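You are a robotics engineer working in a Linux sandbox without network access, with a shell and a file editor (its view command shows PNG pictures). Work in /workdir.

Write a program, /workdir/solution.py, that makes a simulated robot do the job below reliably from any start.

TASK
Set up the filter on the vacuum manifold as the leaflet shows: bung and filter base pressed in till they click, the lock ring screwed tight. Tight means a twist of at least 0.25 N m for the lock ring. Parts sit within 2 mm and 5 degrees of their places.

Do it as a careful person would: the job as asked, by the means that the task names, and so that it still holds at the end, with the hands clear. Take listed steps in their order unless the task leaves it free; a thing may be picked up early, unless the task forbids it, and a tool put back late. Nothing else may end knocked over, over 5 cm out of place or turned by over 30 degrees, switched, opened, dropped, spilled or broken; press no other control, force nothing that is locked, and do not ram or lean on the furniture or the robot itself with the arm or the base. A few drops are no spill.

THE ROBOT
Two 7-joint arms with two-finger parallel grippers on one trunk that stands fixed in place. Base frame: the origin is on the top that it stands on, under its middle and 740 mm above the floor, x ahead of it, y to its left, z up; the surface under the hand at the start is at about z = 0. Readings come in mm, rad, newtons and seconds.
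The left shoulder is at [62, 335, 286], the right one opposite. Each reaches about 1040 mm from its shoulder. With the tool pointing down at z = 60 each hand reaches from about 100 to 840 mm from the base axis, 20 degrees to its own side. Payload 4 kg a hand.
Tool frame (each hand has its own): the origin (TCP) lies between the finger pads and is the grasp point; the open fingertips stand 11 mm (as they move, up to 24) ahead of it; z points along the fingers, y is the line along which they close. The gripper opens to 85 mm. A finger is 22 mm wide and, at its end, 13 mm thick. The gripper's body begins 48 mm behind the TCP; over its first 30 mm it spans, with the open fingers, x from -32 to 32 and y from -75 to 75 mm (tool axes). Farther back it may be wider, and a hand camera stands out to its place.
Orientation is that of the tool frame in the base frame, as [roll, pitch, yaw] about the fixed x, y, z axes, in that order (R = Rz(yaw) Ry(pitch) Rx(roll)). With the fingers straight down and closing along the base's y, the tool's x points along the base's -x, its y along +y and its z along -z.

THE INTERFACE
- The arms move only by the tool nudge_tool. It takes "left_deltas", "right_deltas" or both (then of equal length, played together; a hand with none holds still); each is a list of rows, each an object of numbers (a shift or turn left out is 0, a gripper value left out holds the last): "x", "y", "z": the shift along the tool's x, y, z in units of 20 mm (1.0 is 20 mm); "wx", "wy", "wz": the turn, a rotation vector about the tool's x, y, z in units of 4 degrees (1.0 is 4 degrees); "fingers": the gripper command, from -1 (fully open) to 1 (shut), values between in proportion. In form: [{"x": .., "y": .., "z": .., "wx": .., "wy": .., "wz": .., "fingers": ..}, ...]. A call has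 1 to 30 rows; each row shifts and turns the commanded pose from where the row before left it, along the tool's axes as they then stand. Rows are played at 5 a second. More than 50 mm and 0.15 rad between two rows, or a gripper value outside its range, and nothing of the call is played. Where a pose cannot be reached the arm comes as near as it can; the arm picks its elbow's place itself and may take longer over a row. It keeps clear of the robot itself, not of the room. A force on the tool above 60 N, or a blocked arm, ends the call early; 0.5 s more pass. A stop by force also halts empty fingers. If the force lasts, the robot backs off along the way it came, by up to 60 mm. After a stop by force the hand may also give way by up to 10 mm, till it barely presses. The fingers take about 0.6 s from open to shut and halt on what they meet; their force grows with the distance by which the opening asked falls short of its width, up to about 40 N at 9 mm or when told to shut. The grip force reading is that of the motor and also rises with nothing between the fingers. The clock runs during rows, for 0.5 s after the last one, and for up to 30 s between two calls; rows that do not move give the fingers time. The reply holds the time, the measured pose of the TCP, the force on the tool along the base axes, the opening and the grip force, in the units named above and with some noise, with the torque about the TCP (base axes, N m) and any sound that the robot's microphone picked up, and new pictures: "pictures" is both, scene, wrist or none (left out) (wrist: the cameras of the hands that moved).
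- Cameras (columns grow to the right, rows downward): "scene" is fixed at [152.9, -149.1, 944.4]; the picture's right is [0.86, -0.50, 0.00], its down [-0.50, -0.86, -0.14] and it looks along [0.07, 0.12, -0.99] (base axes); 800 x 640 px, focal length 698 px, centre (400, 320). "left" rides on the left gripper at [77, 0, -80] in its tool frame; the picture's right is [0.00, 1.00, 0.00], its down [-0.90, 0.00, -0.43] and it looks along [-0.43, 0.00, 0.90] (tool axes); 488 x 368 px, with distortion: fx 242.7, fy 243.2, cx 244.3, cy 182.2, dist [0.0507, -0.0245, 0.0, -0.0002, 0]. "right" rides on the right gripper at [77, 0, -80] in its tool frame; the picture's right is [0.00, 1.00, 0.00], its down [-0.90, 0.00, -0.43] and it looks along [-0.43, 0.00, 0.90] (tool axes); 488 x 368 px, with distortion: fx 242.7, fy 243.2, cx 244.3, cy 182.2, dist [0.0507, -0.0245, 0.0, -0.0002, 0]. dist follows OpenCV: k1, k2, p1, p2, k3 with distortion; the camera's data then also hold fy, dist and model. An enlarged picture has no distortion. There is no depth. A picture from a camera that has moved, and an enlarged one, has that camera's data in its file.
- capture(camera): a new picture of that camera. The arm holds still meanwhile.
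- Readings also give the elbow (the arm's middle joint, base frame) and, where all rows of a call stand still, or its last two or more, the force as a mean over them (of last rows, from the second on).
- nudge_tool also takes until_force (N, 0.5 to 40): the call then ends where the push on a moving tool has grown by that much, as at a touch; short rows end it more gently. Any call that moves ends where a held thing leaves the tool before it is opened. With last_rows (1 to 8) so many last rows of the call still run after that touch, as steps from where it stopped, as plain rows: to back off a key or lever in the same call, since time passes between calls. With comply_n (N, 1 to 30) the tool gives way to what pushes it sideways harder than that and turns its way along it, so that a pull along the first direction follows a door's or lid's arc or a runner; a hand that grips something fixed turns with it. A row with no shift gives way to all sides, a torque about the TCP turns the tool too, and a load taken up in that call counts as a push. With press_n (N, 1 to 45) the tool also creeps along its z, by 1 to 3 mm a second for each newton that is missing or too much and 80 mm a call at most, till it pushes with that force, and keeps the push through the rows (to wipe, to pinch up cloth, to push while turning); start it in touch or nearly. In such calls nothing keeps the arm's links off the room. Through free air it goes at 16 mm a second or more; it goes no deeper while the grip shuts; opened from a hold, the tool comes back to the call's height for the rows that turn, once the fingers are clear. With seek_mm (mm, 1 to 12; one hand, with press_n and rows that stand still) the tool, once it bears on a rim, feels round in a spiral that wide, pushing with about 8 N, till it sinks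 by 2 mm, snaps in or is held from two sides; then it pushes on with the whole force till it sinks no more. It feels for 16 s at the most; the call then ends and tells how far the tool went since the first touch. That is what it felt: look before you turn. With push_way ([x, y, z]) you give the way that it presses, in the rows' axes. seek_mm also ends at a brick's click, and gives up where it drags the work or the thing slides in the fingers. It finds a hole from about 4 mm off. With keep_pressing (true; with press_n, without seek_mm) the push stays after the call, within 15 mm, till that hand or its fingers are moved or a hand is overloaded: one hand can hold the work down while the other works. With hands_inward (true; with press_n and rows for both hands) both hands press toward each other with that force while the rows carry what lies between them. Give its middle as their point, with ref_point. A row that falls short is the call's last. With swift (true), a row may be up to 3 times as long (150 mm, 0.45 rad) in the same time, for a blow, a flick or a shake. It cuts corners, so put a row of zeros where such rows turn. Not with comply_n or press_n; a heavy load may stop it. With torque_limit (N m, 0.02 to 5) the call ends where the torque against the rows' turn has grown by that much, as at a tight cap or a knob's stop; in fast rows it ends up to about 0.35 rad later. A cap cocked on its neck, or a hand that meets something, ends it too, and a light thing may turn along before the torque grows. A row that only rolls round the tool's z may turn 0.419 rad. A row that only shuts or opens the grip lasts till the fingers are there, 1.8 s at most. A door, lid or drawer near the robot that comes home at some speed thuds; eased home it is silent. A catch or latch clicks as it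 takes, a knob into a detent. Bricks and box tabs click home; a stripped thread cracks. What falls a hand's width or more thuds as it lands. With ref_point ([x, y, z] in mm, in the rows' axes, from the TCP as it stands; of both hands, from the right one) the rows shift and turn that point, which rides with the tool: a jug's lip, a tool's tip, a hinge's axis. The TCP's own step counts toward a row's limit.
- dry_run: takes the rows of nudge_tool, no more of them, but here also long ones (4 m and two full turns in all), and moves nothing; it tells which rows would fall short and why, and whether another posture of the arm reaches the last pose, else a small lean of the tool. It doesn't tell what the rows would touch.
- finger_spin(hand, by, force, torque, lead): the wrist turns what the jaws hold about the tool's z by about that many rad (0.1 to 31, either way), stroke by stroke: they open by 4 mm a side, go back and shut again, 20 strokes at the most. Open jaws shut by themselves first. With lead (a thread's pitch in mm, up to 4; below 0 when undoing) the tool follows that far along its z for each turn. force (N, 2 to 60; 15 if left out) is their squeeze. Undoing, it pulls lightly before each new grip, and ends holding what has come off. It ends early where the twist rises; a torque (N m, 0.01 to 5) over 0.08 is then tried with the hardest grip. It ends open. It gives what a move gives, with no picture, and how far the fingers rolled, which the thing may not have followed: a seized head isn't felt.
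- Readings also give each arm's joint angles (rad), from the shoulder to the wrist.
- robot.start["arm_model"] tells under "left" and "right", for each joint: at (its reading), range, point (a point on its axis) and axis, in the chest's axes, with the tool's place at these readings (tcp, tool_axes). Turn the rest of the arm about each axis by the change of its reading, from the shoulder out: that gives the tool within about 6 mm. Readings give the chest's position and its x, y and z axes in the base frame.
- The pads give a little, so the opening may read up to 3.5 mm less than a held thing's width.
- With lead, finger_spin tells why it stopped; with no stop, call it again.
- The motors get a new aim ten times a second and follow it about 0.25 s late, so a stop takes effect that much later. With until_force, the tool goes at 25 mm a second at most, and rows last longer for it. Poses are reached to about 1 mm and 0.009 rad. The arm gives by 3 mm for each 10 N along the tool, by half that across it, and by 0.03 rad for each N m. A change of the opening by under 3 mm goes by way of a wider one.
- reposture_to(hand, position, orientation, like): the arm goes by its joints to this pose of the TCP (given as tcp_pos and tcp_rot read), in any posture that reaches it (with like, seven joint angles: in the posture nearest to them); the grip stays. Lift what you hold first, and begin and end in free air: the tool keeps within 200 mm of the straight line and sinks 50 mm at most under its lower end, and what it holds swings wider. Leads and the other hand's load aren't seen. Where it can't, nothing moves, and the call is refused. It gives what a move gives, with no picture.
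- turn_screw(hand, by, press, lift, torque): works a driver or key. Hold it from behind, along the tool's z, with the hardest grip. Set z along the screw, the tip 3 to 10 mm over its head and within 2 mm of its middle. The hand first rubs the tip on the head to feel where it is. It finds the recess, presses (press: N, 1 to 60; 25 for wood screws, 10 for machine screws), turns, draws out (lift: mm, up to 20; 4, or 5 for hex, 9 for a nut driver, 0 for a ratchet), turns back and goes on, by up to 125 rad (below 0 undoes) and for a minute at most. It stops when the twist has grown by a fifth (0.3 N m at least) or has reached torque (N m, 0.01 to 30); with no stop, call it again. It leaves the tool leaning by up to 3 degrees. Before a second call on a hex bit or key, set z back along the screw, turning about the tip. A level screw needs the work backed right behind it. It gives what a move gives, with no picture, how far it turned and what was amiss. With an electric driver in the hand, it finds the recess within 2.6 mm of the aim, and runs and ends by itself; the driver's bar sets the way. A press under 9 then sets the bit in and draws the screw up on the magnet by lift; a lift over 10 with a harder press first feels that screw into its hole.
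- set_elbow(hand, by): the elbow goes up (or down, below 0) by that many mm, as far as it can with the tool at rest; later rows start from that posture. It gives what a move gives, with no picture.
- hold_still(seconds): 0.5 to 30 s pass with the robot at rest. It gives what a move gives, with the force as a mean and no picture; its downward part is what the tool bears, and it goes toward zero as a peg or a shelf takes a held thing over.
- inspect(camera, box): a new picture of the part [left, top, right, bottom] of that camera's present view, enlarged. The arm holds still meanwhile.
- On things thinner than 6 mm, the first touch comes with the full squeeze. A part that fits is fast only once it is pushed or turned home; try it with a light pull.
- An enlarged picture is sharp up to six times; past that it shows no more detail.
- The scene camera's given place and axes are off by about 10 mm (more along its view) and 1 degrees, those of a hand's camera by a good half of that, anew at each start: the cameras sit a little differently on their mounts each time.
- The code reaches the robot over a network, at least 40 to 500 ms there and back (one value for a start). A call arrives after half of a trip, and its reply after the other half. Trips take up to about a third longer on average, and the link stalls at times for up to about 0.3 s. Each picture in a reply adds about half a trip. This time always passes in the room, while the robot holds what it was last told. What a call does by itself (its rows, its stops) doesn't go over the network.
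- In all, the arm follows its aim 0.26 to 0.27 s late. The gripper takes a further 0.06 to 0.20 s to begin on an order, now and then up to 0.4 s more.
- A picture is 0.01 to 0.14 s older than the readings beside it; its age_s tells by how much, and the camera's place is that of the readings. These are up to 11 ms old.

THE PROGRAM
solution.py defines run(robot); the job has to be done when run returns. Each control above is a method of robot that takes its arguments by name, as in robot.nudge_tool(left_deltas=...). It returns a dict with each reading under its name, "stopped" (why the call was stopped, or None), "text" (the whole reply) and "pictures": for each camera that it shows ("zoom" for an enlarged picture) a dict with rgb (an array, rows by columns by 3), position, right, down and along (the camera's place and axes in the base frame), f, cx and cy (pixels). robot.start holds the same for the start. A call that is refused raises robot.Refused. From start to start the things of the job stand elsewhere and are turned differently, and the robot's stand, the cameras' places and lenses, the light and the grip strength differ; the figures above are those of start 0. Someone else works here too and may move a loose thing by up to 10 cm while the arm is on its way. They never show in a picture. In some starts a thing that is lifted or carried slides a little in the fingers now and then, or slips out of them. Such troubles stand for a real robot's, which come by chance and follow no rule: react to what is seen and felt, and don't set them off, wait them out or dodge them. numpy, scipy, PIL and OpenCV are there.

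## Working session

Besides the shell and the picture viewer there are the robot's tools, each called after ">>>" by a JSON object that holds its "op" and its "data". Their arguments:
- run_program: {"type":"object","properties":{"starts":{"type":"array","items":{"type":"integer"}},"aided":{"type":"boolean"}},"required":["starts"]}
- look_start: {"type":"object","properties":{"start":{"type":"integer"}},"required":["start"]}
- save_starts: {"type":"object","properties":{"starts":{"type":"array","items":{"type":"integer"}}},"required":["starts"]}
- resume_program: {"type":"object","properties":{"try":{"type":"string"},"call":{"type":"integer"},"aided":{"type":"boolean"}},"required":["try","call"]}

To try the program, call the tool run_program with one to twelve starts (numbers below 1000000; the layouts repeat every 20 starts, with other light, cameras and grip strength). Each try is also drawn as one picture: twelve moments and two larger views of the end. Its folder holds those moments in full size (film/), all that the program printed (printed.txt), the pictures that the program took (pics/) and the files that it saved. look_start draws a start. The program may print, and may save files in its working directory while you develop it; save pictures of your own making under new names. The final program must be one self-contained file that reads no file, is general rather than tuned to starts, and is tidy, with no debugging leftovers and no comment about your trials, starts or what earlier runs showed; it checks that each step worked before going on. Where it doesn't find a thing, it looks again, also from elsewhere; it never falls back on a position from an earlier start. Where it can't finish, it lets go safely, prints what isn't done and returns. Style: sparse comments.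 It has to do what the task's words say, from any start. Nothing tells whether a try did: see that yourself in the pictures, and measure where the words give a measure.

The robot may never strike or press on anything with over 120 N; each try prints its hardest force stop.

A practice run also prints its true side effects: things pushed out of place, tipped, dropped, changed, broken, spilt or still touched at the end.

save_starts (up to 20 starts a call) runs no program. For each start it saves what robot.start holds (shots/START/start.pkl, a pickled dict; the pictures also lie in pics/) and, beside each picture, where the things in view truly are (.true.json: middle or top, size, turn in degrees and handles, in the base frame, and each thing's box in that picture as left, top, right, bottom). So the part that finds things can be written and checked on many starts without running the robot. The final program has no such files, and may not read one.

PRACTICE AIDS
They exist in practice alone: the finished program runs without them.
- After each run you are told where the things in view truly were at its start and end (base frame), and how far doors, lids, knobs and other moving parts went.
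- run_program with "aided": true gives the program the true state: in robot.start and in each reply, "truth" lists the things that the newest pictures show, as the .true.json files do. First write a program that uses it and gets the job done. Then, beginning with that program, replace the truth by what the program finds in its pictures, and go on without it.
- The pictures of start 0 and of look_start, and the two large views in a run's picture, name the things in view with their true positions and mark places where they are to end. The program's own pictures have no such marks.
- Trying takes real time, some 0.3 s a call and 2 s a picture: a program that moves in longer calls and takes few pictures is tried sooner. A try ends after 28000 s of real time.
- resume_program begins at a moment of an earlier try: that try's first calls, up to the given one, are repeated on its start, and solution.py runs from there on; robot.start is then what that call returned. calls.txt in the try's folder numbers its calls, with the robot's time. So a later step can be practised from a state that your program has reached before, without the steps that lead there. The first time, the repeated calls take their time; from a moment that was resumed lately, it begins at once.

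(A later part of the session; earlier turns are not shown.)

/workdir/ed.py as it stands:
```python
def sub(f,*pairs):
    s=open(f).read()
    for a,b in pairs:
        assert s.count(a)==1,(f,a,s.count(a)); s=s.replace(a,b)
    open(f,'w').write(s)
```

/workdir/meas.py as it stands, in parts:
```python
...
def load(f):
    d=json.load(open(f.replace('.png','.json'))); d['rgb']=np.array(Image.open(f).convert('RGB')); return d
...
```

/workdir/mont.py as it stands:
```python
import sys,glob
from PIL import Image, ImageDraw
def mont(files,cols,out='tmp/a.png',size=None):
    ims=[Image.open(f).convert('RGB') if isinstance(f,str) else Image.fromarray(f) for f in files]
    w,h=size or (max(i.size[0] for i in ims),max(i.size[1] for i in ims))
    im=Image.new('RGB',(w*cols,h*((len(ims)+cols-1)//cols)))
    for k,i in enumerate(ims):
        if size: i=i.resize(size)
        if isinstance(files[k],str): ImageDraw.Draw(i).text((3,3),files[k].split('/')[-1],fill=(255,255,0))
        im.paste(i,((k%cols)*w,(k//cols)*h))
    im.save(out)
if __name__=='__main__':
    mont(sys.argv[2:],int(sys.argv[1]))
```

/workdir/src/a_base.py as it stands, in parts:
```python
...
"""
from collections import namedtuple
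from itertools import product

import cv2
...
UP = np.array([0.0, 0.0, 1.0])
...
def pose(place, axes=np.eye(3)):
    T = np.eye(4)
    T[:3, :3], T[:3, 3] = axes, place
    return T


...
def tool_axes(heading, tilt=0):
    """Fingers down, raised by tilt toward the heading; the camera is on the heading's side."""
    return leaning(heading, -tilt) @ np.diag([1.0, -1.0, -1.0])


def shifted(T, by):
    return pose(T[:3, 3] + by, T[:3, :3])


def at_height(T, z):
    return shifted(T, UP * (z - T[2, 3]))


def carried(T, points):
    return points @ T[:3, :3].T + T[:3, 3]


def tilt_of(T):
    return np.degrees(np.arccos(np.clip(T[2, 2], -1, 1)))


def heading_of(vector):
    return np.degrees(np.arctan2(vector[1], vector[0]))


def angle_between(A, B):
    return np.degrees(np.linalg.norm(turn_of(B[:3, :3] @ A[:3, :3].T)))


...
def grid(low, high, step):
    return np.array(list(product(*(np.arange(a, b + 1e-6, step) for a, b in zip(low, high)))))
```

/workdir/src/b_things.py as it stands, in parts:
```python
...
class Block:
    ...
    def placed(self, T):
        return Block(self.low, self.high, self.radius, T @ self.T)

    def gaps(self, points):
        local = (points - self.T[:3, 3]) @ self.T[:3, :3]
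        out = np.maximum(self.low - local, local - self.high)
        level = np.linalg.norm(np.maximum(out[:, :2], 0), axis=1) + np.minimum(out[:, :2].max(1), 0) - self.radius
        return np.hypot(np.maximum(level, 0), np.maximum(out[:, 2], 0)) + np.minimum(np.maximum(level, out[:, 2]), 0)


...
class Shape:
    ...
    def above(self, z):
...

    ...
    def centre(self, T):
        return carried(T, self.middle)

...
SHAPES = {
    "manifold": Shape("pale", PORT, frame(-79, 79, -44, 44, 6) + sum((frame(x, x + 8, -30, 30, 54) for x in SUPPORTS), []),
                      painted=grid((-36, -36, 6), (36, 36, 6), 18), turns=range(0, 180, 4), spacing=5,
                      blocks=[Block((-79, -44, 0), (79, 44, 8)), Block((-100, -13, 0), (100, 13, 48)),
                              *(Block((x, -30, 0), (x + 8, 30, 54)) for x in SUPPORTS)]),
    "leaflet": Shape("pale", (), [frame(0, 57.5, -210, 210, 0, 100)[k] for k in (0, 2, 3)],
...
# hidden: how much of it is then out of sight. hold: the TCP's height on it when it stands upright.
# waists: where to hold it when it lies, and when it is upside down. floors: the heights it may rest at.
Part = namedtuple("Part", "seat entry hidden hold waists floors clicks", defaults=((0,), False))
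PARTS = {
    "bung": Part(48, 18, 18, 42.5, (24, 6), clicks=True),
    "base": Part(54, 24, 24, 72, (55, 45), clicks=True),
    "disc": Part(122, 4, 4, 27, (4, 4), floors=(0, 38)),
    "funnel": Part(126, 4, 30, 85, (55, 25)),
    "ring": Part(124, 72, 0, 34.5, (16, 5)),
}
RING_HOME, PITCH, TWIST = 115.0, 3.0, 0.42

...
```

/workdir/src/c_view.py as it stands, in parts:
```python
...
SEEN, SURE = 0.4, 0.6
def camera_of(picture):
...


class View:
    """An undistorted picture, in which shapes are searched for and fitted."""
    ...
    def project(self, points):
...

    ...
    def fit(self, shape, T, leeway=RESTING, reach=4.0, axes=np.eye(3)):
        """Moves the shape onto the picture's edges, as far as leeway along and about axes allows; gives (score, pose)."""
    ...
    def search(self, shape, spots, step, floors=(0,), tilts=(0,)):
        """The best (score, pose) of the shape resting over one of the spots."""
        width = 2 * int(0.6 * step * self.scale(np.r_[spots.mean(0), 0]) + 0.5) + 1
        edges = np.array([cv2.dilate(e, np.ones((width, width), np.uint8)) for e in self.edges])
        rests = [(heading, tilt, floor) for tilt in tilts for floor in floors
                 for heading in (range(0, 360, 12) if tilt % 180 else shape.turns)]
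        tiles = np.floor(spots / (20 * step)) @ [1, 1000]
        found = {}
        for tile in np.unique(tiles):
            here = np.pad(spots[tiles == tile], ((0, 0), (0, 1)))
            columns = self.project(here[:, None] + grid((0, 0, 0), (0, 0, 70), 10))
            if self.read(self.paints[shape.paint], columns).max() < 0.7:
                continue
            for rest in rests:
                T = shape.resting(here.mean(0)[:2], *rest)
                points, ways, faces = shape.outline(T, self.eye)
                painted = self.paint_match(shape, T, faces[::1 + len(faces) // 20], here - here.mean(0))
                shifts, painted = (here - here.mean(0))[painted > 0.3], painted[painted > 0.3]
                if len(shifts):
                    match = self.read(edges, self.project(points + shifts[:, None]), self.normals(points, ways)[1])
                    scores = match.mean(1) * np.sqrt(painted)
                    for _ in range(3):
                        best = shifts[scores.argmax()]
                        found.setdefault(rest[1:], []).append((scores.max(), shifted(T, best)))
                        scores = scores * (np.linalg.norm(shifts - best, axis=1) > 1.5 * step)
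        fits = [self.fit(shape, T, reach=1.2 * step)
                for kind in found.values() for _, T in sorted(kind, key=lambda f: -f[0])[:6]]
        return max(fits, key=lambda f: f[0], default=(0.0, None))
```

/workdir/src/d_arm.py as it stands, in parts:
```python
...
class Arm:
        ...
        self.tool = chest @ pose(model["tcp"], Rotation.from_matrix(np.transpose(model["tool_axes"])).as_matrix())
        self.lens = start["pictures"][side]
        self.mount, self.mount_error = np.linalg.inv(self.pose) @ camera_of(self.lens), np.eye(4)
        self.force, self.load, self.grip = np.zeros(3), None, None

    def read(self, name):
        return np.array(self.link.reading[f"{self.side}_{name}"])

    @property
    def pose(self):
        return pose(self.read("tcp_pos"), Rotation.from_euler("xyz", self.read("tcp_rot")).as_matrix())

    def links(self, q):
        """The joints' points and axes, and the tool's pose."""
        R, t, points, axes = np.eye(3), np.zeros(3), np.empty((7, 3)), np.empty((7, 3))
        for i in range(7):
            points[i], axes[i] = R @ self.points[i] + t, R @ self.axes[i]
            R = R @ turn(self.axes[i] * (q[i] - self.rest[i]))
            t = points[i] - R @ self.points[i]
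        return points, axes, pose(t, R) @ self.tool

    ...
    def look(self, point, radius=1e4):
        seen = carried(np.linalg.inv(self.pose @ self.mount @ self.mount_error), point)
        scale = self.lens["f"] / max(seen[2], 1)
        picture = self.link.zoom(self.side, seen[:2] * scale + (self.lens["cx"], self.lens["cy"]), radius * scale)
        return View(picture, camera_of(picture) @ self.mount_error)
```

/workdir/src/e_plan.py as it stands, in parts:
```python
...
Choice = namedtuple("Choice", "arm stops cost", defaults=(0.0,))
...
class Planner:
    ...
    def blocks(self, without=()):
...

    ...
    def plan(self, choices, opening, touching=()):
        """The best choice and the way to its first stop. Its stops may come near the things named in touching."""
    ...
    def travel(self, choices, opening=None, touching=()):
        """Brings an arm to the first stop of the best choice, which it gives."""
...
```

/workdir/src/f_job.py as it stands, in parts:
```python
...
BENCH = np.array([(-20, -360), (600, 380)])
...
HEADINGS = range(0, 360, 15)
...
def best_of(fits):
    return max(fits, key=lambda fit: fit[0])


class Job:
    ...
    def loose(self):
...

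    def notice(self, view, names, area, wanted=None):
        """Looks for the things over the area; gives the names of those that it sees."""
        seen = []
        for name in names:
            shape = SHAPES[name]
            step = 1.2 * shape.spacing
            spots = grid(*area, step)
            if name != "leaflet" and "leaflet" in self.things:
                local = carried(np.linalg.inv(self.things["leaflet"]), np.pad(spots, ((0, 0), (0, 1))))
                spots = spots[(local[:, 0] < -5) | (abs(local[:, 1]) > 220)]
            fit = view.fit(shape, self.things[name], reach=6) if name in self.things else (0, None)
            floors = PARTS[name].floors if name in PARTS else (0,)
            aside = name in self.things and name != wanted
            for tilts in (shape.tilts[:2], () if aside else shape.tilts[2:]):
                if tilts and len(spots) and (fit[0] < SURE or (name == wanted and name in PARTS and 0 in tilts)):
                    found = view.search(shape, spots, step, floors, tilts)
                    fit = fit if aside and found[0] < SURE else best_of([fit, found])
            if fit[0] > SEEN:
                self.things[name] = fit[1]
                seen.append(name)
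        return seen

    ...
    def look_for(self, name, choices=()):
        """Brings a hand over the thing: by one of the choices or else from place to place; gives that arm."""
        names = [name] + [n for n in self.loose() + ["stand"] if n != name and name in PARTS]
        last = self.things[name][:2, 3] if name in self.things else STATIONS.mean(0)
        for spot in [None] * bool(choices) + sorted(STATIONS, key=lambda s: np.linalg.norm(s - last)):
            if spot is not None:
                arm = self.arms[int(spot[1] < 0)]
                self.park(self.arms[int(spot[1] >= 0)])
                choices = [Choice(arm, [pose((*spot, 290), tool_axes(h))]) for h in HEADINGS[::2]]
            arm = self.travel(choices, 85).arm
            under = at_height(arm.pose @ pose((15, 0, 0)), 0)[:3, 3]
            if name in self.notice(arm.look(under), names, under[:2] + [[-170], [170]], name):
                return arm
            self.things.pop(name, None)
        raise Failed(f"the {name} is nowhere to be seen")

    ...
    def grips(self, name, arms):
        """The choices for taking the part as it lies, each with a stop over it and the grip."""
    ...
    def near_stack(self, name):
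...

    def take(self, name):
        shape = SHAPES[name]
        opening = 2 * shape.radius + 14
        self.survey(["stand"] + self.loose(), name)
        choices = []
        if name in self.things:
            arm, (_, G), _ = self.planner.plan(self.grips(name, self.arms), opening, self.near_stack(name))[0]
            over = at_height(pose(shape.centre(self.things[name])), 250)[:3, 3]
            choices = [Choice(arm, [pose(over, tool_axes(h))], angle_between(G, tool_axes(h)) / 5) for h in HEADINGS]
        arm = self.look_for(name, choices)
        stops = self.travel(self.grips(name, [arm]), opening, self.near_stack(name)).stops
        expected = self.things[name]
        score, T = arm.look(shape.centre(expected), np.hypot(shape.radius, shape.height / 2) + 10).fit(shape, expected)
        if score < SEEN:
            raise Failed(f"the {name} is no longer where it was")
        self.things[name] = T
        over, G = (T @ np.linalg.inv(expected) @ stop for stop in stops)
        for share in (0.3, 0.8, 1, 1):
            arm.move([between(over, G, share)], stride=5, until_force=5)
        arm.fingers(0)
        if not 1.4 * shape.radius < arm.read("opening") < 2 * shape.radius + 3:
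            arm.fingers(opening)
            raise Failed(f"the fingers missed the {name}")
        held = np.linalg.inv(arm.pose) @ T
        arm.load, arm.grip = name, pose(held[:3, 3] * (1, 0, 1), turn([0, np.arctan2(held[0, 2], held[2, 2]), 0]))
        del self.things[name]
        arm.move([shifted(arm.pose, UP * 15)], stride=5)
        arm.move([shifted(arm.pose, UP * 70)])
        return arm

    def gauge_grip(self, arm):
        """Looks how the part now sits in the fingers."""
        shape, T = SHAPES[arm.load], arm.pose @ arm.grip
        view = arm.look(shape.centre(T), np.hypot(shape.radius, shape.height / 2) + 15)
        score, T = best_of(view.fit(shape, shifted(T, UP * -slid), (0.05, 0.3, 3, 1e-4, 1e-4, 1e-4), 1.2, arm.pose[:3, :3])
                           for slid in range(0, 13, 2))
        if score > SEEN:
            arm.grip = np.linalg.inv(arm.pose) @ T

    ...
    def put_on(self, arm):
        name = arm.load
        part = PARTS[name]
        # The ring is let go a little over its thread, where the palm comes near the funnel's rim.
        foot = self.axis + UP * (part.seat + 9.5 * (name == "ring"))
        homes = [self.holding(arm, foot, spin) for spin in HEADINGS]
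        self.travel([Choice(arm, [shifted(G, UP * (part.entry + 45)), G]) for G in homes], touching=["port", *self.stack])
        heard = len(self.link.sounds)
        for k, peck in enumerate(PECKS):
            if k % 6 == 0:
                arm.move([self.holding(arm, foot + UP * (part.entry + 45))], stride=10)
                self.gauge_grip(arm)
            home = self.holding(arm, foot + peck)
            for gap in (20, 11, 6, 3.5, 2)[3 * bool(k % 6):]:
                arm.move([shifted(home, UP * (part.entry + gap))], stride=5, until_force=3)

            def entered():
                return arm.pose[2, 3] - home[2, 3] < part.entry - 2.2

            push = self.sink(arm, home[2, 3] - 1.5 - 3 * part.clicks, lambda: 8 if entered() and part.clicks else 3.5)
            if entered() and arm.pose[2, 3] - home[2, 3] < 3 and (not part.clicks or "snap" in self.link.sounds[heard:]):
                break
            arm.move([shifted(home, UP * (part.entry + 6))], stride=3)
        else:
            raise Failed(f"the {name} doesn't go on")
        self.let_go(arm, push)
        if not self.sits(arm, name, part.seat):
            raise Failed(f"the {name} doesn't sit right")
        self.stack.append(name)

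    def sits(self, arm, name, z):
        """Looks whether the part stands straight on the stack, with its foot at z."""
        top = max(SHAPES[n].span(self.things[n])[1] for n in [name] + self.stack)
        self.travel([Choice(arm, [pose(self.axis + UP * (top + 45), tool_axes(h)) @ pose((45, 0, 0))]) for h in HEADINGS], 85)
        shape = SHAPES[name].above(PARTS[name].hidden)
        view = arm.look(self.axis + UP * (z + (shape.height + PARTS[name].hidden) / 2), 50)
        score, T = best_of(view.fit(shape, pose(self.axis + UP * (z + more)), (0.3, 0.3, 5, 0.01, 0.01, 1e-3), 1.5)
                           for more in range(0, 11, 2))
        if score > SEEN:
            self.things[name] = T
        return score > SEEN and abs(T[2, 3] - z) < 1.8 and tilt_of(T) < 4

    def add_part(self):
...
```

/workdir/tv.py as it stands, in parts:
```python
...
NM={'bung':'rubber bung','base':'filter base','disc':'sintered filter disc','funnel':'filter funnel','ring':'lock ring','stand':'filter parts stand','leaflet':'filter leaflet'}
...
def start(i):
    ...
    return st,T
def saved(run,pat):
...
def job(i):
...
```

```bash
cd /workdir && cat > t16.py <<'E'
from tv import *
run=sys.argv[1]; d=glob.glob(f'runs/{run}*')[0]; times={int(l.split()[0]):float(l.split()[1]) for l in open(d+'/calls.txt')}
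rows=[]
for pat in ('port','bung','base','disc','funnel','ring','notice'):
  for n,pic,cam,Ts,truth,arms in saved(run,pat):
    if cam[2,3]>900 or n<10: continue
    k=int(np.argmin([np.linalg.norm(a[0][:3,3]-cam[:3,3]) for a in arms])); P=arms[k][0]; M=np.linalg.inv(P)@camera_of(pic)
    v=View(pic,cam); out=f'{n:3d} {times[n]:4.0f}s {"LR"[k]} tcp {P[:3,3].round()} h{heading_of(P[:3,0]):4.0f} t{180-tilt_of(P):2.0f} mount {M[:3,3].round(1)} '
    for nm in ('bung','base','ring','disc','funnel'):
        t=truth.get(NM[nm])
        if not t or t['tilt']>5 or pat=='port': continue
        sh=SHAPES[nm]; T=pose(np.array(t['centre'])-sh.middle); u=v.project(sh.centre(T))
        if not ((u>0)&(u<v.size)).all(): continue
        if nm=='bung' and T[2,3]>40 and T[2,3]<50: sh=sh.above(18)
        s,F=v.fit(sh,T,reach=4)
        if s>0.5: out+=f'| {nm} {((F[:3,3]-T[:3,3])@P[:3,:3])[:2].round(1)}'
    rows.append((n,out))
for n,o in sorted(rows)[:int(sys.argv[2])]: print(o)
E
export OMP_NUM_THREADS=1; python3 t16.py 035_start20 32; echo; python3 t16.py 035_start36 30; echo; python3 t16.py 033_start36 60
```

```text
 10   52s L tcp [361. -29. 254.] h -51 t 0 mount [ 75.1   0.6 -80.4] 
 12   59s L tcp [407. -48. 236.] h-130 t 0 mount [ 77.    1.7 -80. ] 
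 14   64s L tcp [339. -21. 135.] h-130 t 0 mount [ 77.2   1.6 -80. ] 
 16   72s L tcp [371. -40. 122.] h -51 t 0 mount [ 75.    0.1 -79.9] 
 18   78s L tcp [341. -24. 135.] h  30 t 0 mount [ 76.2  -1.5 -80.2] 
 20   84s L tcp [354. -90. 236.] h  30 t 0 mount [ 76.6  -1.4 -80.1] 
 25  100s R tcp [336. -46. 255.] h  46 t 0 mount [ 77.5   0.1 -79.3] 
 29  112s R tcp [361.  23. 236.] h -34 t 0 mount [ 77.5  -0.5 -79.5] 
 31  118s R tcp [342. -43. 137.] h -34 t 0 mount [ 77.2  -0.6 -79.4] 
 33  125s R tcp [356.  -8. 121.] h  46 t 0 mount [ 77.4   0.5 -79.1] 
 35  133s R tcp [346. -40. 137.] h 126 t 0 mount [ 76.8   0.5 -79.2] 
 37  138s R tcp [409. -18. 236.] h 126 t 0 mount [ 76.9   0.3 -79.1] 
 41  174s R tcp [424.  -4. 250.] h 180 t 0 mount [ 76.6   0.3 -79.2] | bung [0.  0.2]| disc [0.7 0.4]| funnel [-0.5 -0. ]
 43  182s R tcp [424.  -5.  77.] h 180 t 0 mount [ 76.4   0.2 -79.6] | bung [0.1 0.2]
 53  202s R tcp [350. -30. 153.] h  90 t 0 mount [ 77.5   0.5 -79.2] | bung [ 0.2 -0. ]
 72  236s R tcp [350.  15. 122.] h  90 t 0 mount [ 77.    0.4 -79.2] | bung [0.3 0.2]
 76  257s L tcp [ 298. -258.  249.] h -90 t 0 mount [ 75.8   1.5 -80.5] | bung [-0.5  0.5]| base [-1.3  0.7]| ring [-0.2 -0.8]| disc [-1.1  1.3]
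 78  265s L tcp [ 297. -253.  122.] h -90 t 0 mount [ 76.    1.5 -80.4] | base [-2.   0.4]
 88  283s L tcp [350. -30. 195.] h -75 t 0 mount [ 75.5   0.9 -80.3] | bung [-2.4  0.4]| base [-2.6  0.5]| ring [-1.9 -0.6]
122  339s L tcp [362. -74. 173.] h -75 t 0 mount [ 75.6   0.8 -79.9] | base [-2.4  0.1]
126  353s R tcp [349. -30. 250.] h  45 t 0 mount [ 77.1   0.1 -79.5] | base [ 1.  -0.2]| ring [1.2 0.4]| disc [ 0.8 -0.8]
128  357s R tcp [351. -28. 177.] h  45 t 0 mount [ 77.3   0.3 -79.5] | base [0.8 0. ]
138  373s R tcp [351. -30. 195.] h  22 t 0 mount [ 77.5   0.3 -79.3] | base [ 1.1 -0. ]| ring [1.5 0.3]
221  535s R tcp [351. -30. 197.] h  22 t 0 mount [ 77.3  -0.3 -79.2] | base [ 1.1 -0.5]| ring [1.4 0.1]
303  694s R tcp [350. -31. 197.] h  22 t 0 mount [ 77.3  -0.1 -79.4] | base [1.  0.2]| ring [1.4 0.2]
396  862s R tcp [351. -31. 154.] h  22 t 1 mount [ 77.3   0.2 -79.2] | base [0.3 0.2]| ring [1.6 0.3]
400  874s R tcp [140. 140.  80.] h  52 t 1 mount [ 77.4   0.  -79.1] | base [ 0.8 -0.3]
470  991s R tcp [144. 145. 249.] h  59 t 1 mount [ 77.4   0.6 -79.3] | base [ 1.3 -0.1]| ring [0.5 0.8]
472  999s R tcp [141. 143. 120.] h  60 t 0 mount [ 77.1   0.5 -79.5] | base [ 1.1 -0.1]
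476 1017s R tcp [142. 144. 248.] h  45 t 0 mount [ 77.1   0.4 -79.1] | base [ 1.2 -0.1]| ring [0.5 0.8]
478 1025s R tcp [142. 142. 120.] h  45 t 0 mount [ 77.4   0.2 -79.2] | base [ 1.2 -0.5]
482 1043s R tcp [139. 141. 248.] h  45 t 0 mount [ 77.3   0.1 -79. ] | base [ 1.5 -0.3]| ring [0.8 0.5]

 11   49s L tcp [336.  85. 257.] h -42 t 0 mount [ 76.3  -1.  -80.3] 
 12   49s L tcp [336.  85. 257.] h -42 t 0 mount [ 76.3  -1.  -80.3] 
 14   56s L tcp [412.  62. 235.] h-122 t 0 mount [ 76.    0.8 -80.2] 
 16   62s L tcp [337.  77. 137.] h-122 t 0 mount [ 75.9   0.7 -80. ] 
 18   69s L tcp [372.  63. 119.] h -42 t 0 mount [ 75.9  -0.5 -80. ] 
 22   84s L tcp [341.  76. 137.] h  38 t 0 mount [ 77.5  -1.2 -80.1] 
 24   90s L tcp [364.  10. 238.] h  38 t 0 mount [ 77.4  -1.2 -80. ] 
 27  103s R tcp [339.  55. 256.] h  54 t 0 mount [ 76.9   0.5 -79.7] 
 29  110s R tcp [353. 122. 235.] h -25 t 0 mount [ 77.4   0.  -79.6] 
 31  116s R tcp [343.  57. 137.] h -25 t 0 mount [ 77.3   0.1 -79.4] 
 33  123s R tcp [354.  91. 121.] h  54 t 0 mount [ 76.9   0.5 -79.5] 
 35  130s R tcp [348.  60. 135.] h 135 t 0 mount [ 76.6   0.4 -79.5] 
 37  136s R tcp [406.  90. 236.] h 134 t 0 mount [ 76.3   0.2 -79.7] 
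 41  174s R tcp [209. 182. 249.] h  75 t 0 mount [ 76.5   0.3 -79.4] | bung [-0.3  0.2]| base [0.2 0.6]| ring [-0.4  0.5]| funnel [0.2 0.4]
 43  182s R tcp [209. 183.  77.] h  60 t 0 mount [ 77.1   0.5 -79.6] | bung [-0.1  0.6]
 53  200s R tcp [350.  71. 156.] h  75 t 0 mount [ 76.9   0.6 -79. ] | bung [-0.3  0.3]
 73  237s R tcp [373. 108. 123.] h  60 t 0 mount [ 76.9   0.4 -79.7] | bung [-0.5  0.5]
 77  255s R tcp [249.  10. 246.] h  30 t 0 mount [ 76.8   0.1 -79.6] | base [1.  0.7]| disc [0.3 0.7]
 79  263s R tcp [248.  11. 120.] h  45 t 0 mount [ 77.1   0.5 -79.9] 
 83  302s R tcp [289. -52. 248.] h 120 t 0 mount [ 76.6  -0.1 -79.5] | bung [0.  0.5]| ring [-0.2  0.4]| disc [ 0.2 -0.1]
 85  310s R tcp [273. -30.  94.] h 124 t30 mount [ 76.8   0.4 -79.5] 
 95  331s R tcp [354.  58. 187.] h 109 t59 mount [ 76.2   0.2 -80. ] | base [-0.6  0.2]
129  389s R tcp [318. 102. 172.] h 135 t 0 mount [ 76.3   0.2 -79.4] | base [-0.7  0.5]

 10   36s L tcp [337.  86. 255.] h -42 t 0 mount [ 75.9  -1.  -80.3] 
 12   41s L tcp [411.  61. 236.] h-122 t 0 mount [ 75.7   0.9 -80.2] 
 14   44s L tcp [339.  77. 134.] h-122 t 0 mount [ 76.    0.6 -80.1] 
 16   48s L tcp [371.  63. 122.] h -41 t 0 mount [ 76.1  -0.6 -80.1] 
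 18   53s L tcp [341.  75. 137.] h  38 t 0 mount [ 77.2  -0.8 -80.2] 
 20   56s L tcp [365.  13. 236.] h  38 t 0 mount [ 77.2  -1.  -80.2] 
 23   68s R tcp [340.  52. 254.] h  54 t 0 mount [ 77.    0.3 -79.9] 
 25   72s R tcp [353. 126. 237.] h -25 t 0 mount [ 77.1  -0.3 -79.5] 
 27   76s R tcp [343.  57. 135.] h -26 t 0 mount [ 77.4  -0.  -79. ] 
 29   80s R tcp [354.  92. 122.] h  54 t 0 mount [ 77.1   0.3 -79.4] 
 31   85s R tcp [346.  60. 135.] h 134 t 0 mount [ 76.6   0.2 -79.6] 
 33   88s R tcp [406.  91. 236.] h 135 t 0 mount [ 76.7  -0.2 -79. ] 
 37  122s R tcp [211. 182. 249.] h 165 t 0 mount [ 76.5  -0.2 -79.6] | bung [-0.  -0.7]| base [-1.6  0.6]| ring [-0.9  1.5]| disc [-2.4  0.7]| funnel [0.6 1. ]
 39  130s R tcp [207. 181.  78.] h 120 t 0 mount [ 77.    0.1 -79.7] 
 43  149s R tcp [216. 111. 250.] h  60 t 0 mount [ 77.1   0.7 -79.7] | bung [0.4 0.3]| base [1.6 1.2]| ring [ 2.  -0.4]
 45  161s R tcp [216. 108.  79.] h  60 t 0 mount [ 76.9   0.3 -79.3] | bung [0.4 0.2]
 55  180s R tcp [350.  71. 154.] h  30 t 0 mount [ 77.1   0.3 -79.5] | bung [0.5 0.8]
 87  235s R tcp [394.  58. 120.] h -15 t 0 mount [ 77.   -0.1 -79.2] | bung [0.3 0.7]
 91  257s R tcp [247.  10. 252.] h  90 t 0 mount [ 76.8   0.1 -79.1] | bung [ 0.7 -0.6]| base [0.3 0.4]| ring [ 1.6 -0.8]| disc [1.9 0.8]
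 93  273s R tcp [246.  10. 118.] h 105 t 0 mount [ 76.6   0.3 -79.3] | base [-0.1  0.7]
103  292s R tcp [350.  71. 196.] h  75 t 0 mount [ 76.9   0.2 -79.5] | bung [-0.1  0.3]| base [ 0.6 -0.1]| ring [0.6 0.3]| disc [-0.1  2. ]
138  352s R tcp [372. 109. 171.] h  60 t 0 mount [ 77.    0.4 -79.3] | base [0.2 1. ]
142  368s L tcp [ 311. -152.  252.] h  45 t 0 mount [ 77.5  -1.  -79.8] | disc [-0.4 -2.3]
144  376s L tcp [ 313. -149.   92.] h  30 t 0 mount [ 77.6  -1.1 -80.1] | disc [-0.5 -2.1]
154  394s L tcp [351.  69. 198.] h  60 t 0 mount [ 77.7  -1.  -80.4] | disc [-0.8 -1.4]
168  419s L tcp [362. 114. 176.] h  75 t 0 mount [ 77.8  -0.  -80.6] | disc [-0.2 -1.3]
172  435s R tcp [344. 216. 251.] h  90 t 0 mount [ 76.7   0.5 -79.8] | base [-0.5  1.9]| ring [0.7 1.9]| disc [1.2 1.6]| funnel [-0.   0.4]
174  444s R tcp [345. 218. 134.] h  90 t 0 mount [ 77.2   0.2 -79.3] | funnel [0.7 0.5]
184  463s R tcp [350.  71. 261.] h  90 t 0 mount [ 76.7   0.2 -79.2] | base [-0.4  0.4]| ring [0.2 0.3]| funnel [ 0.1 -0.1]
200  490s R tcp [351. 116. 255.] h  90 t 0 mount [ 76.7   0.4 -79.3] | ring [0.4 0.9]| funnel [0.  0.6]
204  503s R tcp [427.  14. 246.] h   0 t 0 mount [ 76.8   0.5 -79.6] | base [0.2 0.9]| ring [0.1 0.1]| funnel [0.3 1.2]
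206  508s R tcp [429.  14.  69.] h   0 t 0 mount [ 77.3   0.1 -79.8] | ring [0.7 0.3]
216  528s R tcp [351.  71. 285.] h  15 t 0 mount [ 77.1   0.3 -79.3] | ring [0.8 0.2]
239  578s R tcp [394.  70. 256.] h   0 t 0 mount [ 77.2  -0.  -79.5] 
```

```bash
cd /workdir && sed -i 's|    v=View(pic,cam); out=|    st=pickle.load(open(sorted(glob.glob(d+"/state*.pkl"))[-1],"rb")); mo,me=st[6][k][:2]; cam=P@mo@me; rot=np.degrees(turn_of((np.linalg.inv(mo)@M)[:3,:3]))\n    v=View(pic,cam); out=|; s|mount {M\[:3,3\].round(1)}|mount {M[:3,3].round(1)} {rot.round(2)}|' t16.py && export OMP_NUM_THREADS=1; python3 t16.py 035_start20 32 | cut -c1-170; echo; python3 t16.py 035_start36 30 | tail -10 | cut -c1-170
```

```text
 10   52s L tcp [361. -29. 254.] h -51 t 0 mount [ 75.1   0.6 -80.4] [0.12 0.07 0.1 ] 
 12   59s L tcp [407. -48. 236.] h-130 t 0 mount [ 77.    1.7 -80. ] [ 0.08 -0.02  0.04] 
 14   64s L tcp [339. -21. 135.] h-130 t 0 mount [ 77.2   1.6 -80. ] [0.12 0.05 0.1 ] 
 16   72s L tcp [371. -40. 122.] h -51 t 0 mount [ 75.    0.1 -79.9] [0.06 0.05 0.08] 
 18   78s L tcp [341. -24. 135.] h  30 t 0 mount [ 76.2  -1.5 -80.2] [0.04 0.09 0.09] 
 20   84s L tcp [354. -90. 236.] h  30 t 0 mount [ 76.6  -1.4 -80.1] [0.02 0.07 0.12] 
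 25  100s R tcp [336. -46. 255.] h  46 t 0 mount [ 77.5   0.1 -79.3] [-0.09  0.04  0.02] 
 29  112s R tcp [361.  23. 236.] h -34 t 0 mount [ 77.5  -0.5 -79.5] [-0.05  0.01  0.08] 
 31  118s R tcp [342. -43. 137.] h -34 t 0 mount [ 77.2  -0.6 -79.4] [0.03 0.03 0.03] 
 33  125s R tcp [356.  -8. 121.] h  46 t 0 mount [ 77.4   0.5 -79.1] [-0.06 -0.06  0.03] 
 35  133s R tcp [346. -40. 137.] h 126 t 0 mount [ 76.8   0.5 -79.2] [-0.01 -0.11  0.01] 
 37  138s R tcp [409. -18. 236.] h 126 t 0 mount [ 76.9   0.3 -79.1] [-0.02  0.03  0.01] 
 41  174s R tcp [424.  -4. 250.] h 180 t 0 mount [ 76.6   0.3 -79.2] [-0.08 -0.06  0.05] | bung [0.2 0.4]| disc [0.7 0.5]| funnel [-0.1  0.3]
 43  182s R tcp [424.  -5.  77.] h 180 t 0 mount [ 76.4   0.2 -79.6] [-0.04 -0.02 -0.07] | bung [0.4 0.2]
 53  202s R tcp [350. -30. 153.] h  90 t 0 mount [ 77.5   0.5 -79.2] [-0.11  0.01  0.06] | bung [-0.7 -0.3]
 72  236s R tcp [350.  15. 122.] h  90 t 0 mount [ 77.    0.4 -79.2] [-0.03  0.02 -0.02] | bung [-0.4 -0.1]
 76  257s L tcp [ 298. -258.  249.] h -90 t 0 mount [ 75.8   1.5 -80.5] [0.08 0.02 0.05] | bung [ 1.5 -0.3]| base [ 0.8 -0.1]| ring [ 1.8 -1.5]| disc [1.  0.6]
 78  265s L tcp [ 297. -253.  122.] h -90 t 0 mount [ 76.    1.5 -80.4] [0.04 0.08 0.07] | base [ 0.4 -0.6]
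 88  283s L tcp [350. -30. 195.] h -75 t 0 mount [ 75.5   0.9 -80.3] [0.1  0.05 0.12] | bung [ 0.1 -0. ]| base [0.1 0.2]| ring [ 0.7 -1.1]
122  339s L tcp [362. -74. 173.] h -75 t 0 mount [ 75.6   0.8 -79.9] [0.02 0.03 0.12] | base [0.2 0.1]
126  353s R tcp [349. -30. 250.] h  45 t 0 mount [ 77.1   0.1 -79.5] [-0.04 -0.04  0.02] | base [ 0.5 -0. ]| ring [0.7 0.8]| disc [ 0.4 -0.6]
128  357s R tcp [351. -28. 177.] h  45 t 0 mount [ 77.3   0.3 -79.5] [-0.1   0.01 -0.04] | base [ 0.3 -0.1]
138  373s R tcp [351. -30. 195.] h  22 t 0 mount [ 77.5   0.3 -79.3] [-0.02  0.02 -0.  ] | base [ 0.  -0.2]| ring [ 0.5 -0. ]
221  535s R tcp [351. -30. 197.] h  22 t 0 mount [ 77.3  -0.3 -79.2] [-0.02  0.06  0.01] | base [ 0.2 -0.1]| ring [0.5 0.1]
303  694s R tcp [350. -31. 197.] h  22 t 0 mount [ 77.3  -0.1 -79.4] [-0.03  0.07 -0.02] | base [0.2 0.3]| ring [0.7 0.1]
396  862s R tcp [351. -31. 154.] h  22 t 1 mount [ 77.3   0.2 -79.2] [-0.07 -0.05 -0.  ] | base [-0.6  0.3]| ring [1.  0.6]
400  874s R tcp [140. 140.  80.] h  52 t 1 mount [ 77.4   0.  -79.1] [-0.09 -0.05 -0.03] | base [-0.2 -0.1]
470  991s R tcp [144. 145. 249.] h  59 t 1 mount [ 77.4   0.6 -79.3] [-0.14 -0.03  0.  ] | base [ 1.  -0.4]| ring [0.4 0.5]
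472  999s R tcp [141. 143. 120.] h  60 t 0 mount [ 77.1   0.5 -79.5] [-0.06  0.03  0.01] | base [ 0.6 -0.5]
476 1017s R tcp [142. 144. 248.] h  45 t 0 mount [ 77.1   0.4 -79.1] [-0.12  0.    0.01] | base [ 1.1 -0.4]| ring [0.5 0.6]
478 1025s R tcp [142. 142. 120.] h  45 t 0 mount [ 77.4   0.2 -79.2] [-0.1  -0.06 -0.04] | base [ 0.5 -0.3]
482 1043s R tcp [139. 141. 248.] h  45 t 0 mount [ 77.3   0.1 -79. ] [0.03 0.   0.05] | base [ 0.4 -0.2]| ring [-0.2  0.8]

 41  174s R tcp [209. 182. 249.] h  75 t 0 mount [ 76.5   0.3 -79.4] [ 0.09 -0.04  0.01] | bung [-0.2 -0.1]| base [-0.   0.5]| ring [-0.5  0.6]| funnel [0.3 0.1]
 43  182s R tcp [209. 183.  77.] h  60 t 0 mount [ 77.1   0.5 -79.6] [ 0.03 -0.01  0.07] | bung [-0.3  0. ]
 53  200s R tcp [350.  71. 156.] h  75 t 0 mount [ 76.9   0.6 -79. ] [-0.04 -0.06  0.03] | bung [-0.4 -0.3]
 73  237s R tcp [373. 108. 123.] h  60 t 0 mount [ 76.9   0.4 -79.7] [ 0.   -0.04  0.04] | bung [-0.2  0. ]
 77  255s R tcp [249.  10. 246.] h  30 t 0 mount [ 76.8   0.1 -79.6] [0.06 0.02 0.  ] | base [0.9 0.3]| disc [0.2 0.2]
 79  263s R tcp [248.  11. 120.] h  45 t 0 mount [ 77.1   0.5 -79.9] [ 0.1  -0.03  0.04] 
 83  302s R tcp [289. -52. 248.] h 120 t 0 mount [ 76.6  -0.1 -79.5] [ 0.04  0.01 -0.02] | bung [0.1 0.4]| ring [-0.1  0.3]| disc [ 0.4 -0.3]
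 85  310s R tcp [273. -30.  94.] h 124 t30 mount [ 76.8   0.4 -79.5] [ 0.12 -0.1  -0.03] 
 95  331s R tcp [354.  58. 187.] h 109 t59 mount [ 76.2   0.2 -80. ] [0.03 0.   0.04] 
129  389s R tcp [318. 102. 172.] h 135 t 0 mount [ 76.3   0.2 -79.4] [ 0.05 -0.05  0.05] | base [-0.2  0.3]
```

```bash
cd /workdir && ls -l --time-style=full-iso runs/035_start*/state00{00,37,38}.pkl runs/035_start*/film.png runs/035_start*/log.txt 2>/dev/null | awk '{print $7,$9}'; nproc; ps aux --sort=-%cpu | head -5 | cut -c1-150
cat > t17.py <<'E'
from tv import *
for run in sys.argv[1:]:
  d=glob.glob(f'runs/{run}*')[0]
  for pat in PARTS:
   for n,pic,cam,Ts,truth,arms in saved(run,pat):
    k=int(np.argmin([np.linalg.norm(a[0][:3,3]-cam[:3,3]) for a in arms])); P,grip=arms[k]
    t=truth.get(NM[pat]); sh=SHAPES[pat]
    if grip is None or np.linalg.norm(sh.centre(P@grip)-t['centre'])>8: continue
    st=pickle.load(open(sorted(glob.glob(d+"/state*.pkl"))[-1],"rb")); mo,me=st[6][k][:2]; v=View(pic,P@mo@me); T=P@grip
    out=f'{run} {n} {pat} prior {((sh.centre(T)-t["centre"])@P[:3,:3]).round(1)}'
    for lee,reach in (((0.05,0.3,3,1e-4,1e-4,1e-4),1.2),((1,0.3,3,1e-4,1e-4,1e-4),2),((3,1,3,1e-4,0.02,1e-4),2)):
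        s,F=best_of(v.fit(sh,shifted(T,UP*-z),lee,reach,P[:3,:3]) for z in (0,2,4))
        out+=f' | {s:.2f} {((sh.centre(F)-t["centre"])@P[:3,:3]).round(1)} t{tilt_of(F):.1f}'
    print(out)
E
OMP_NUM_THREADS=1 python3 t17.py 035_start20 035_start36 033_start36
```

```text
00:00:00.000000000 runs/035_start20/film.png
17:17:06.150927247 runs/035_start20/log.txt
16:59:39.378380445 runs/035_start20/state0000.pkl
17:02:16.245845583 runs/035_start20/state0037.pkl
00:00:00.000000000 runs/035_start36/film.png
17:06:40.240888744 runs/035_start36/log.txt
16:59:39.374476979 runs/035_start36/state0000.pkl
17:02:09.562276793 runs/035_start36/state0037.pkl
2
USER       PID %CPU %MEM    VSZ   RSS TTY      STAT START   TIME COMMAND
root      1544  0.5  0.0      0     0 ?        I    16:56   0:08 [kdamond.0]
root         1  0.3  0.3  67120 13036 ?        S<Ll 15:47   0:19 /process_api --firecracker-init --addr 0.0.0.0:2024 --max-ws-buffer-size 32768 --bloc
root       704  0.0  0.0   5540  1108 ?        Sl   15:48   0:01 line_io_tools/binary_backend --uid 1000 --gid 1000 --startup-timeout 60 --env {"AWS_C
035_start20 53 bung prior [-0.6 -0.3 -0.3] | 0.72 [-0.6 -0.4 -0.1] t0.3 | 0.71 [-0.5 -0.4 -0.2] t0.3 | 0.73 [-0.8 -0.4  0. ] t0.6
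035_start20 88 base prior [-2.5  0.4  0.3] | 0.37 [-2.5  0.3  4.5] t0.2 | 0.70 [-0.2  0.3  0.6] t0.2 | 0.71 [-0.1  0.3  0.4] t0.3
035_start20 138 base prior [ 1.3 -0.1 -1.9] | 0.61 [ 1.3 -0.1 -1.5] t0.3 | 0.65 [ 0.6 -0.1 -0.9] t0.3 | 0.65 [ 0.6 -0.1 -0.8] t0.1
035_start20 221 base prior [ 1.5  0.  -0.4] | 0.62 [ 1.5 -0.  -1.5] t0.1 | 0.65 [ 0.8 -0.1 -0.9] t0.1 | 0.64 [ 0.8 -0.1 -0.8] t0.1
035_start20 303 base prior [1.1 0.  0. ] | 0.62 [ 1.1  0.2 -1. ] t0.2 | 0.64 [ 0.4  0.2 -0.3] t0.2 | 0.64 [ 0.3  0.3 -0.2] t0.2
035_start20 396 base prior [ 0.9  0.3 -0.7] | 0.59 [ 0.9  0.3 -1.4] t0.2 | 0.63 [ 0.2  0.4 -0.7] t0.2 | 0.62 [ 0.2  0.4 -0.7] t0.4
035_start20 400 base prior [ 1.3 -0.1 -0.7] | 0.61 [ 1.3  0.  -1.5] t0.4 | 0.62 [ 0.7  0.  -0.9] t0.4 | 0.62 [ 0.7  0.1 -0.9] t0.5
035_start36 53 bung prior [ 0.2 -0.3 -0.1] | 0.65 [ 0.2 -0.3 -0.8] t0.1 | 0.67 [ 0.1 -0.3 -0.7] t0.1 | 0.68 [-0.  -0.3 -0.6] t0.6
035_start36 95 base prior [ 0.4 -0.2 -0.6] | 0.71 [ 0.4 -0.2 -1.1] t0.3 | 0.76 [ 0.8 -0.2 -1.5] t0.3 | 0.76 [ 0.8 -0.2 -1.4] t0.3
033_start36 55 bung prior [0.8 0.3 0.3] | 0.56 [ 0.8  0.4 -0.6] t0.1 | 0.64 [0.1 0.4 0.3] t0.1 | 0.67 [-0.3  0.4  0.6] t0.6
033_start36 103 base prior [ 0.1 -0.3  0.3] | 0.60 [ 0.1 -0.3  0.6] t0.0 | 0.62 [ 0.5 -0.3  0.1] t0.0 | 0.62 [ 0.5 -0.3  0.1] t0.2
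033_start36 154 disc prior [-0.6  0.2  0.7] | 0.71 [-0.6  0.4 -0.2] t0.0 | 0.72 [-1.1  0.3  0.5] t0.0 | 0.72 [-1.   0.4  0.5] t0.1
033_start36 184 funnel prior [ 0.7 -0.4 -0.6] | 0.54 [ 0.7 -0.3 -0.4] t0.4 | 0.57 [ 0.4 -0.3 -0.2] t0.4 | 0.59 [ 0.3 -0.3 -0.3] t0.5
033_start36 216 ring prior [ 0.7 -0.3 -0.1] | 0.59 [ 0.7 -0.2 -0.2] t0.5 | 0.61 [ 0.5 -0.2  0. ] t0.5 | 0.65 [ 0.3 -0.2  0.2] t0.3
```

```bash
cd /workdir && python3 - <<'E'
from ed import sub
sub('src/d_arm.py',
('''        seen = carried(np.linalg.inv(self.pose @ self.mount @ self.mount_error), point)
''','''        seen = carried(np.linalg.inv(self.camera), point)
'''),
("        return View(picture, camera_of(picture) @ self.mount_error)","        return View(picture, self.camera)"),
('''    def links(self, q):''','''    @property
    def camera(self):
        return self.pose @ self.mount @ self.mount_error

    def links(self, q):'''))
sub('src/b_things.py',
('''when it is upside down. floors: the heights it may rest at.
Part = namedtuple("Part", "seat entry hidden hold waists floors clicks", defaults=((0,), False))''',
'''when it is upside down.
Part = namedtuple("Part", "seat entry hidden hold waists clicks", defaults=(False,))'''),
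("Part(122, 4, 4, 27, (4, 4), floors=(0, 38))","Part(122, 4, 4, 27, (4, 4))"),
("RING_HOME, PITCH, TWIST = 115.0, 3.0, 0.42","POST_TOP, RING_HOME, PITCH, TWIST = 38.0, 115.0, 3.0, 0.42"))
sub('src/f_job.py',
('''            spots = grid(*area, step)
            if name != "leaflet" and "leaflet" in self.things:
                local = carried(np.linalg.inv(self.things["leaflet"]), np.pad(spots, ((0, 0), (0, 1))))
                spots = spots[(local[:, 0] < -5) | (abs(local[:, 1]) > 220)]
            fit = view.fit(shape, self.things[name], reach=6) if name in self.things else (0, None)
            floors = PARTS[name].floors if name in PARTS else (0,)
            aside = name in self.things and name != wanted
            for tilts in (shape.tilts[:2], () if aside else shape.tilts[2:]):
                if tilts and len(spots) and (fit[0] < SURE or (name == wanted and name in PARTS and 0 in tilts)):
                    found = view.search(shape, spots, step, floors, tilts)
                    fit = fit if aside and found[0] < SURE else best_of([fit, found])
''','''            places = self.places(name, grid(*area, step))
            fit = view.fit(shape, self.things[name], reach=6) if name in self.things else (0, None)
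            aside = name in self.things and name != wanted
            for tilts in (shape.tilts[:2], () if aside else shape.tilts[2:]):
                if tilts and (fit[0] < SURE or (name == wanted and name in PARTS and 0 in tilts)):
                    found = best_of(view.search(shape, spots, step, [floor], tilts) for spots, floor in places)
                    fit = fit if aside and found[0] < SURE else best_of([fit, found])
'''),
('''    def notice(self, view''','''    def places(self, name, spots):
        """Where the thing may rest, as (spots, floor): not behind the leaflet, and the disc also on its stand."""
        points = np.pad(spots, ((0, 0), (0, 1)))
        on_table, on_post = np.ones((2, len(spots)), bool)
        if name != "leaflet" and "leaflet" in self.things:
            local = carried(np.linalg.inv(self.things["leaflet"]), points)
            on_table = (local[:, 0] < -5) | (abs(local[:, 1]) > 220)
        if name in PARTS and "stand" in self.things:
            on_post = SHAPES["stand"].blocks[0].placed(self.things["stand"]).gaps(points + UP * 15) < 8
            on_table &= ~on_post
        return [(spots[on_table], 0), (spots[on_post & (name == "disc")], POST_TOP)]

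    def notice(self, view'''),
('''    return max(fits, key=lambda fit: fit[0])
''','''    return max(fits, key=lambda fit: fit[0], default=(0.0, None))
'''),
('names = [name] + [n for n in self.loose() + ["stand"] if n != name and name in PARTS]','names = ["stand"] + self.loose() if name in PARTS else [name]'),
('''            arm, (_, G), _ = self.planner.plan(self.grips(name, self.arms), opening, self.near_stack(name))[0]
            over = at_height(pose(shape.centre(self.things[name])), 250)[:3, 3]
            choices = [Choice(arm, [pose(over, tool_axes(h))], angle_between(G, tool_axes(h)) / 5) for h in HEADINGS]
''','''            over = at_height(pose(shape.centre(self.things[name])), 250)[:3, 3]
            choices = [Choice(arm, [pose(over, tool_axes(h))]) for arm in self.arms for h in HEADINGS]
            with suppress(Failed):
                best = self.planner.plan(self.grips(name, self.arms), opening, self.near_stack(name))[0]
                choices = [c._replace(cost=angle_between(best.stops[0], c.stops[0]) / 5) for c in choices if c.arm is best.arm]
'''),
('''        score, T = best_of(view.fit(shape, shifted(T, UP * -slid), (0.05, 0.3, 3, 1e-4, 1e-4, 1e-4), 1.2, arm.pose[:3, :3])
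''','''        score, T = best_of(view.fit(shape, shifted(T, UP * -slid), (1, 0.3, 3, 1e-4, 0.01, 1e-4), 2, arm.pose[:3, :3])
'''),
('''            if entered() and arm.pose[2, 3] - home[2, 3] < 3 and (not part.clicks or "snap" in self.link.sounds[heard:]):
''','''            if entered() and ("snap" in self.link.sounds[heard:] if part.clicks else arm.pose[2, 3] - home[2, 3] < 3):
'''),
('''        self.travel([Choice(arm, [pose(self.axis + UP * (top + 45), tool_axes(h)) @ pose((45, 0, 0))]) for h in HEADINGS], 85)
        shape = SHAPES[name].above(PARTS[name].hidden)
        view = arm.look(self.axis + UP * (z + (shape.height + PARTS[name].hidden) / 2), 50)
        score, T = best_of(view.fit(shape, pose(self.axis + UP * (z + more)), (0.3, 0.3, 5, 0.01, 0.01, 1e-3), 1.5)
                           for more in range(0, 11, 2))
        if score > SEEN:
            self.things[name] = T
        return score > SEEN and abs(T[2, 3] - z) < 1.8 and tilt_of(T) < 4
''','''        choices = [Choice(arm, [pose(self.axis + UP * (top + 45), tool_axes(h)) @ pose((45, 0, 0))]) for h in HEADINGS]
        shape = SHAPES[name].above(PARTS[name].hidden)
        for _ in range(3):
            self.travel(choices, 85)
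            view = arm.look(self.axis + UP * (z + (shape.height + PARTS[name].hidden) / 2), 50)
            score, T = best_of(view.fit(shape, pose(self.axis + UP * (z + more)), (0.3, 0.3, 5, 0.01, 0.01, 1e-3), 1.5)
                               for more in range(0, 11, 2))
            if score > SEEN:
                self.things[name] = T
                if abs(T[2, 3] - z) < 1.8 and tilt_of(T) < 4:
                    return True
            choices = [c for c in choices if angle_between(c.stops[0], arm.pose) > 50]
        return False
'''))
sub('src/a_base.py',("from collections import namedtuple\n","from collections import namedtuple\nfrom contextlib import suppress\n"))
sub('src/c_view.py',('''        width = 2 * int(''','''        if not len(spots):
            return 0.0, None
        width = 2 * int('''))
sub('src/f_job.py',('''    return max(fits, key=lambda fit: fit[0], default=(0.0, None))
''','''    return max(fits, key=lambda fit: fit[0])
'''))
E
cat t7.py; cat > t18.py <<'E'
from tv import *
import cProfile,pstats
st,T=start(0); j=job(0); pic=st['pictures']['scene']
pr=cProfile.Profile(); pr.enable()
v=View(pic,camera_of(pic)); t=time.time()
for n in ['leaflet','manifold','stand',*PARTS]:
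    print(n,j.notice(v,[n],BENCH),time.time()-t); t=time.time()
pr.disable(); pstats.Stats(pr).sort_stats('tottime').print_stats(14)
E
OMP_NUM_THREADS=1 python3 t18.py
```

```text
from tv import *
class R: pass
for i in map(int,sys.argv[1:]):
    st,T=start(i); r=R(); r.start=st; j=Job(r); p=st['pictures']['scene']; v=View(p,camera_of(p)); out=''
    for n in ['leaflet','manifold','stand',*PARTS]:
        t=time.time(); j.notice(v,[n],BENCH); P=j.things.get(n)
        if P is None: out+=f' {n} NONE'; continue
        c=SHAPES[n].centre(P)+(P[:3,0]*96.5 if n=='leaflet' else 0)
        e=c[:2]-T[NM[n]]['centre'][:2] if n in NM else c[:2]
        out+=f' {n} {v.fit(SHAPES[n],P)[0]:.2f} {np.round(e).astype(int)}{"" if tilt_of(P)<1 else " T%d"%tilt_of(P)} ({time.time()-t:.0f}s)'
    print(i,out,flush=True); pickle.dump(j.things,open(f'tmp/things{i}.pkl','wb'))
leaflet ['leaflet'] 3.583380937576294
manifold ['manifold'] 9.885308027267456
stand ['stand'] 4.378996849060059
bung ['bung'] 0.7229905128479004
base ['base'] 1.5597407817840576
disc ['disc'] 0.4222893714904785
funnel ['funnel'] 20.600270986557007
ring ['ring'] 0.527400016784668
         4871910 function calls (4813036 primitive calls) in 42.494 seconds

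   Ordered by: internal time
   List reduced from 221 to 14 due to restriction <14>

   ncalls  tottime  percall  cumtime  percall filename:lineno(function)
    38349    8.762    0.000    8.762    0.000 <string>:265(project)
    19136    6.681    0.000   11.170    0.001 <string>:277(read)
    14260    5.268    0.000    6.387    0.000 <string>:155(in_sight)
   172064    4.649    0.000    4.649    0.000 {method 'reduce' of 'numpy.ufunc' objects}
       18    3.290    0.183   41.470    2.304 <string>:329(search)
     7130    2.599    0.000   13.047    0.002 <string>:161(outline)
    19590    0.735    0.000    5.548    0.000 <string>:284(<genexpr>)
        1    0.624    0.624    0.813    0.813 <string>:246(__init__)
    89855    0.620    0.000    0.620    0.000 {method 'astype' of 'numpy.ndarray' objects}
    59561    0.427    0.000    1.311    0.000 <string>:22(unit)
    28602    0.345    0.000    0.345    0.000 <string>:62(carried)
```

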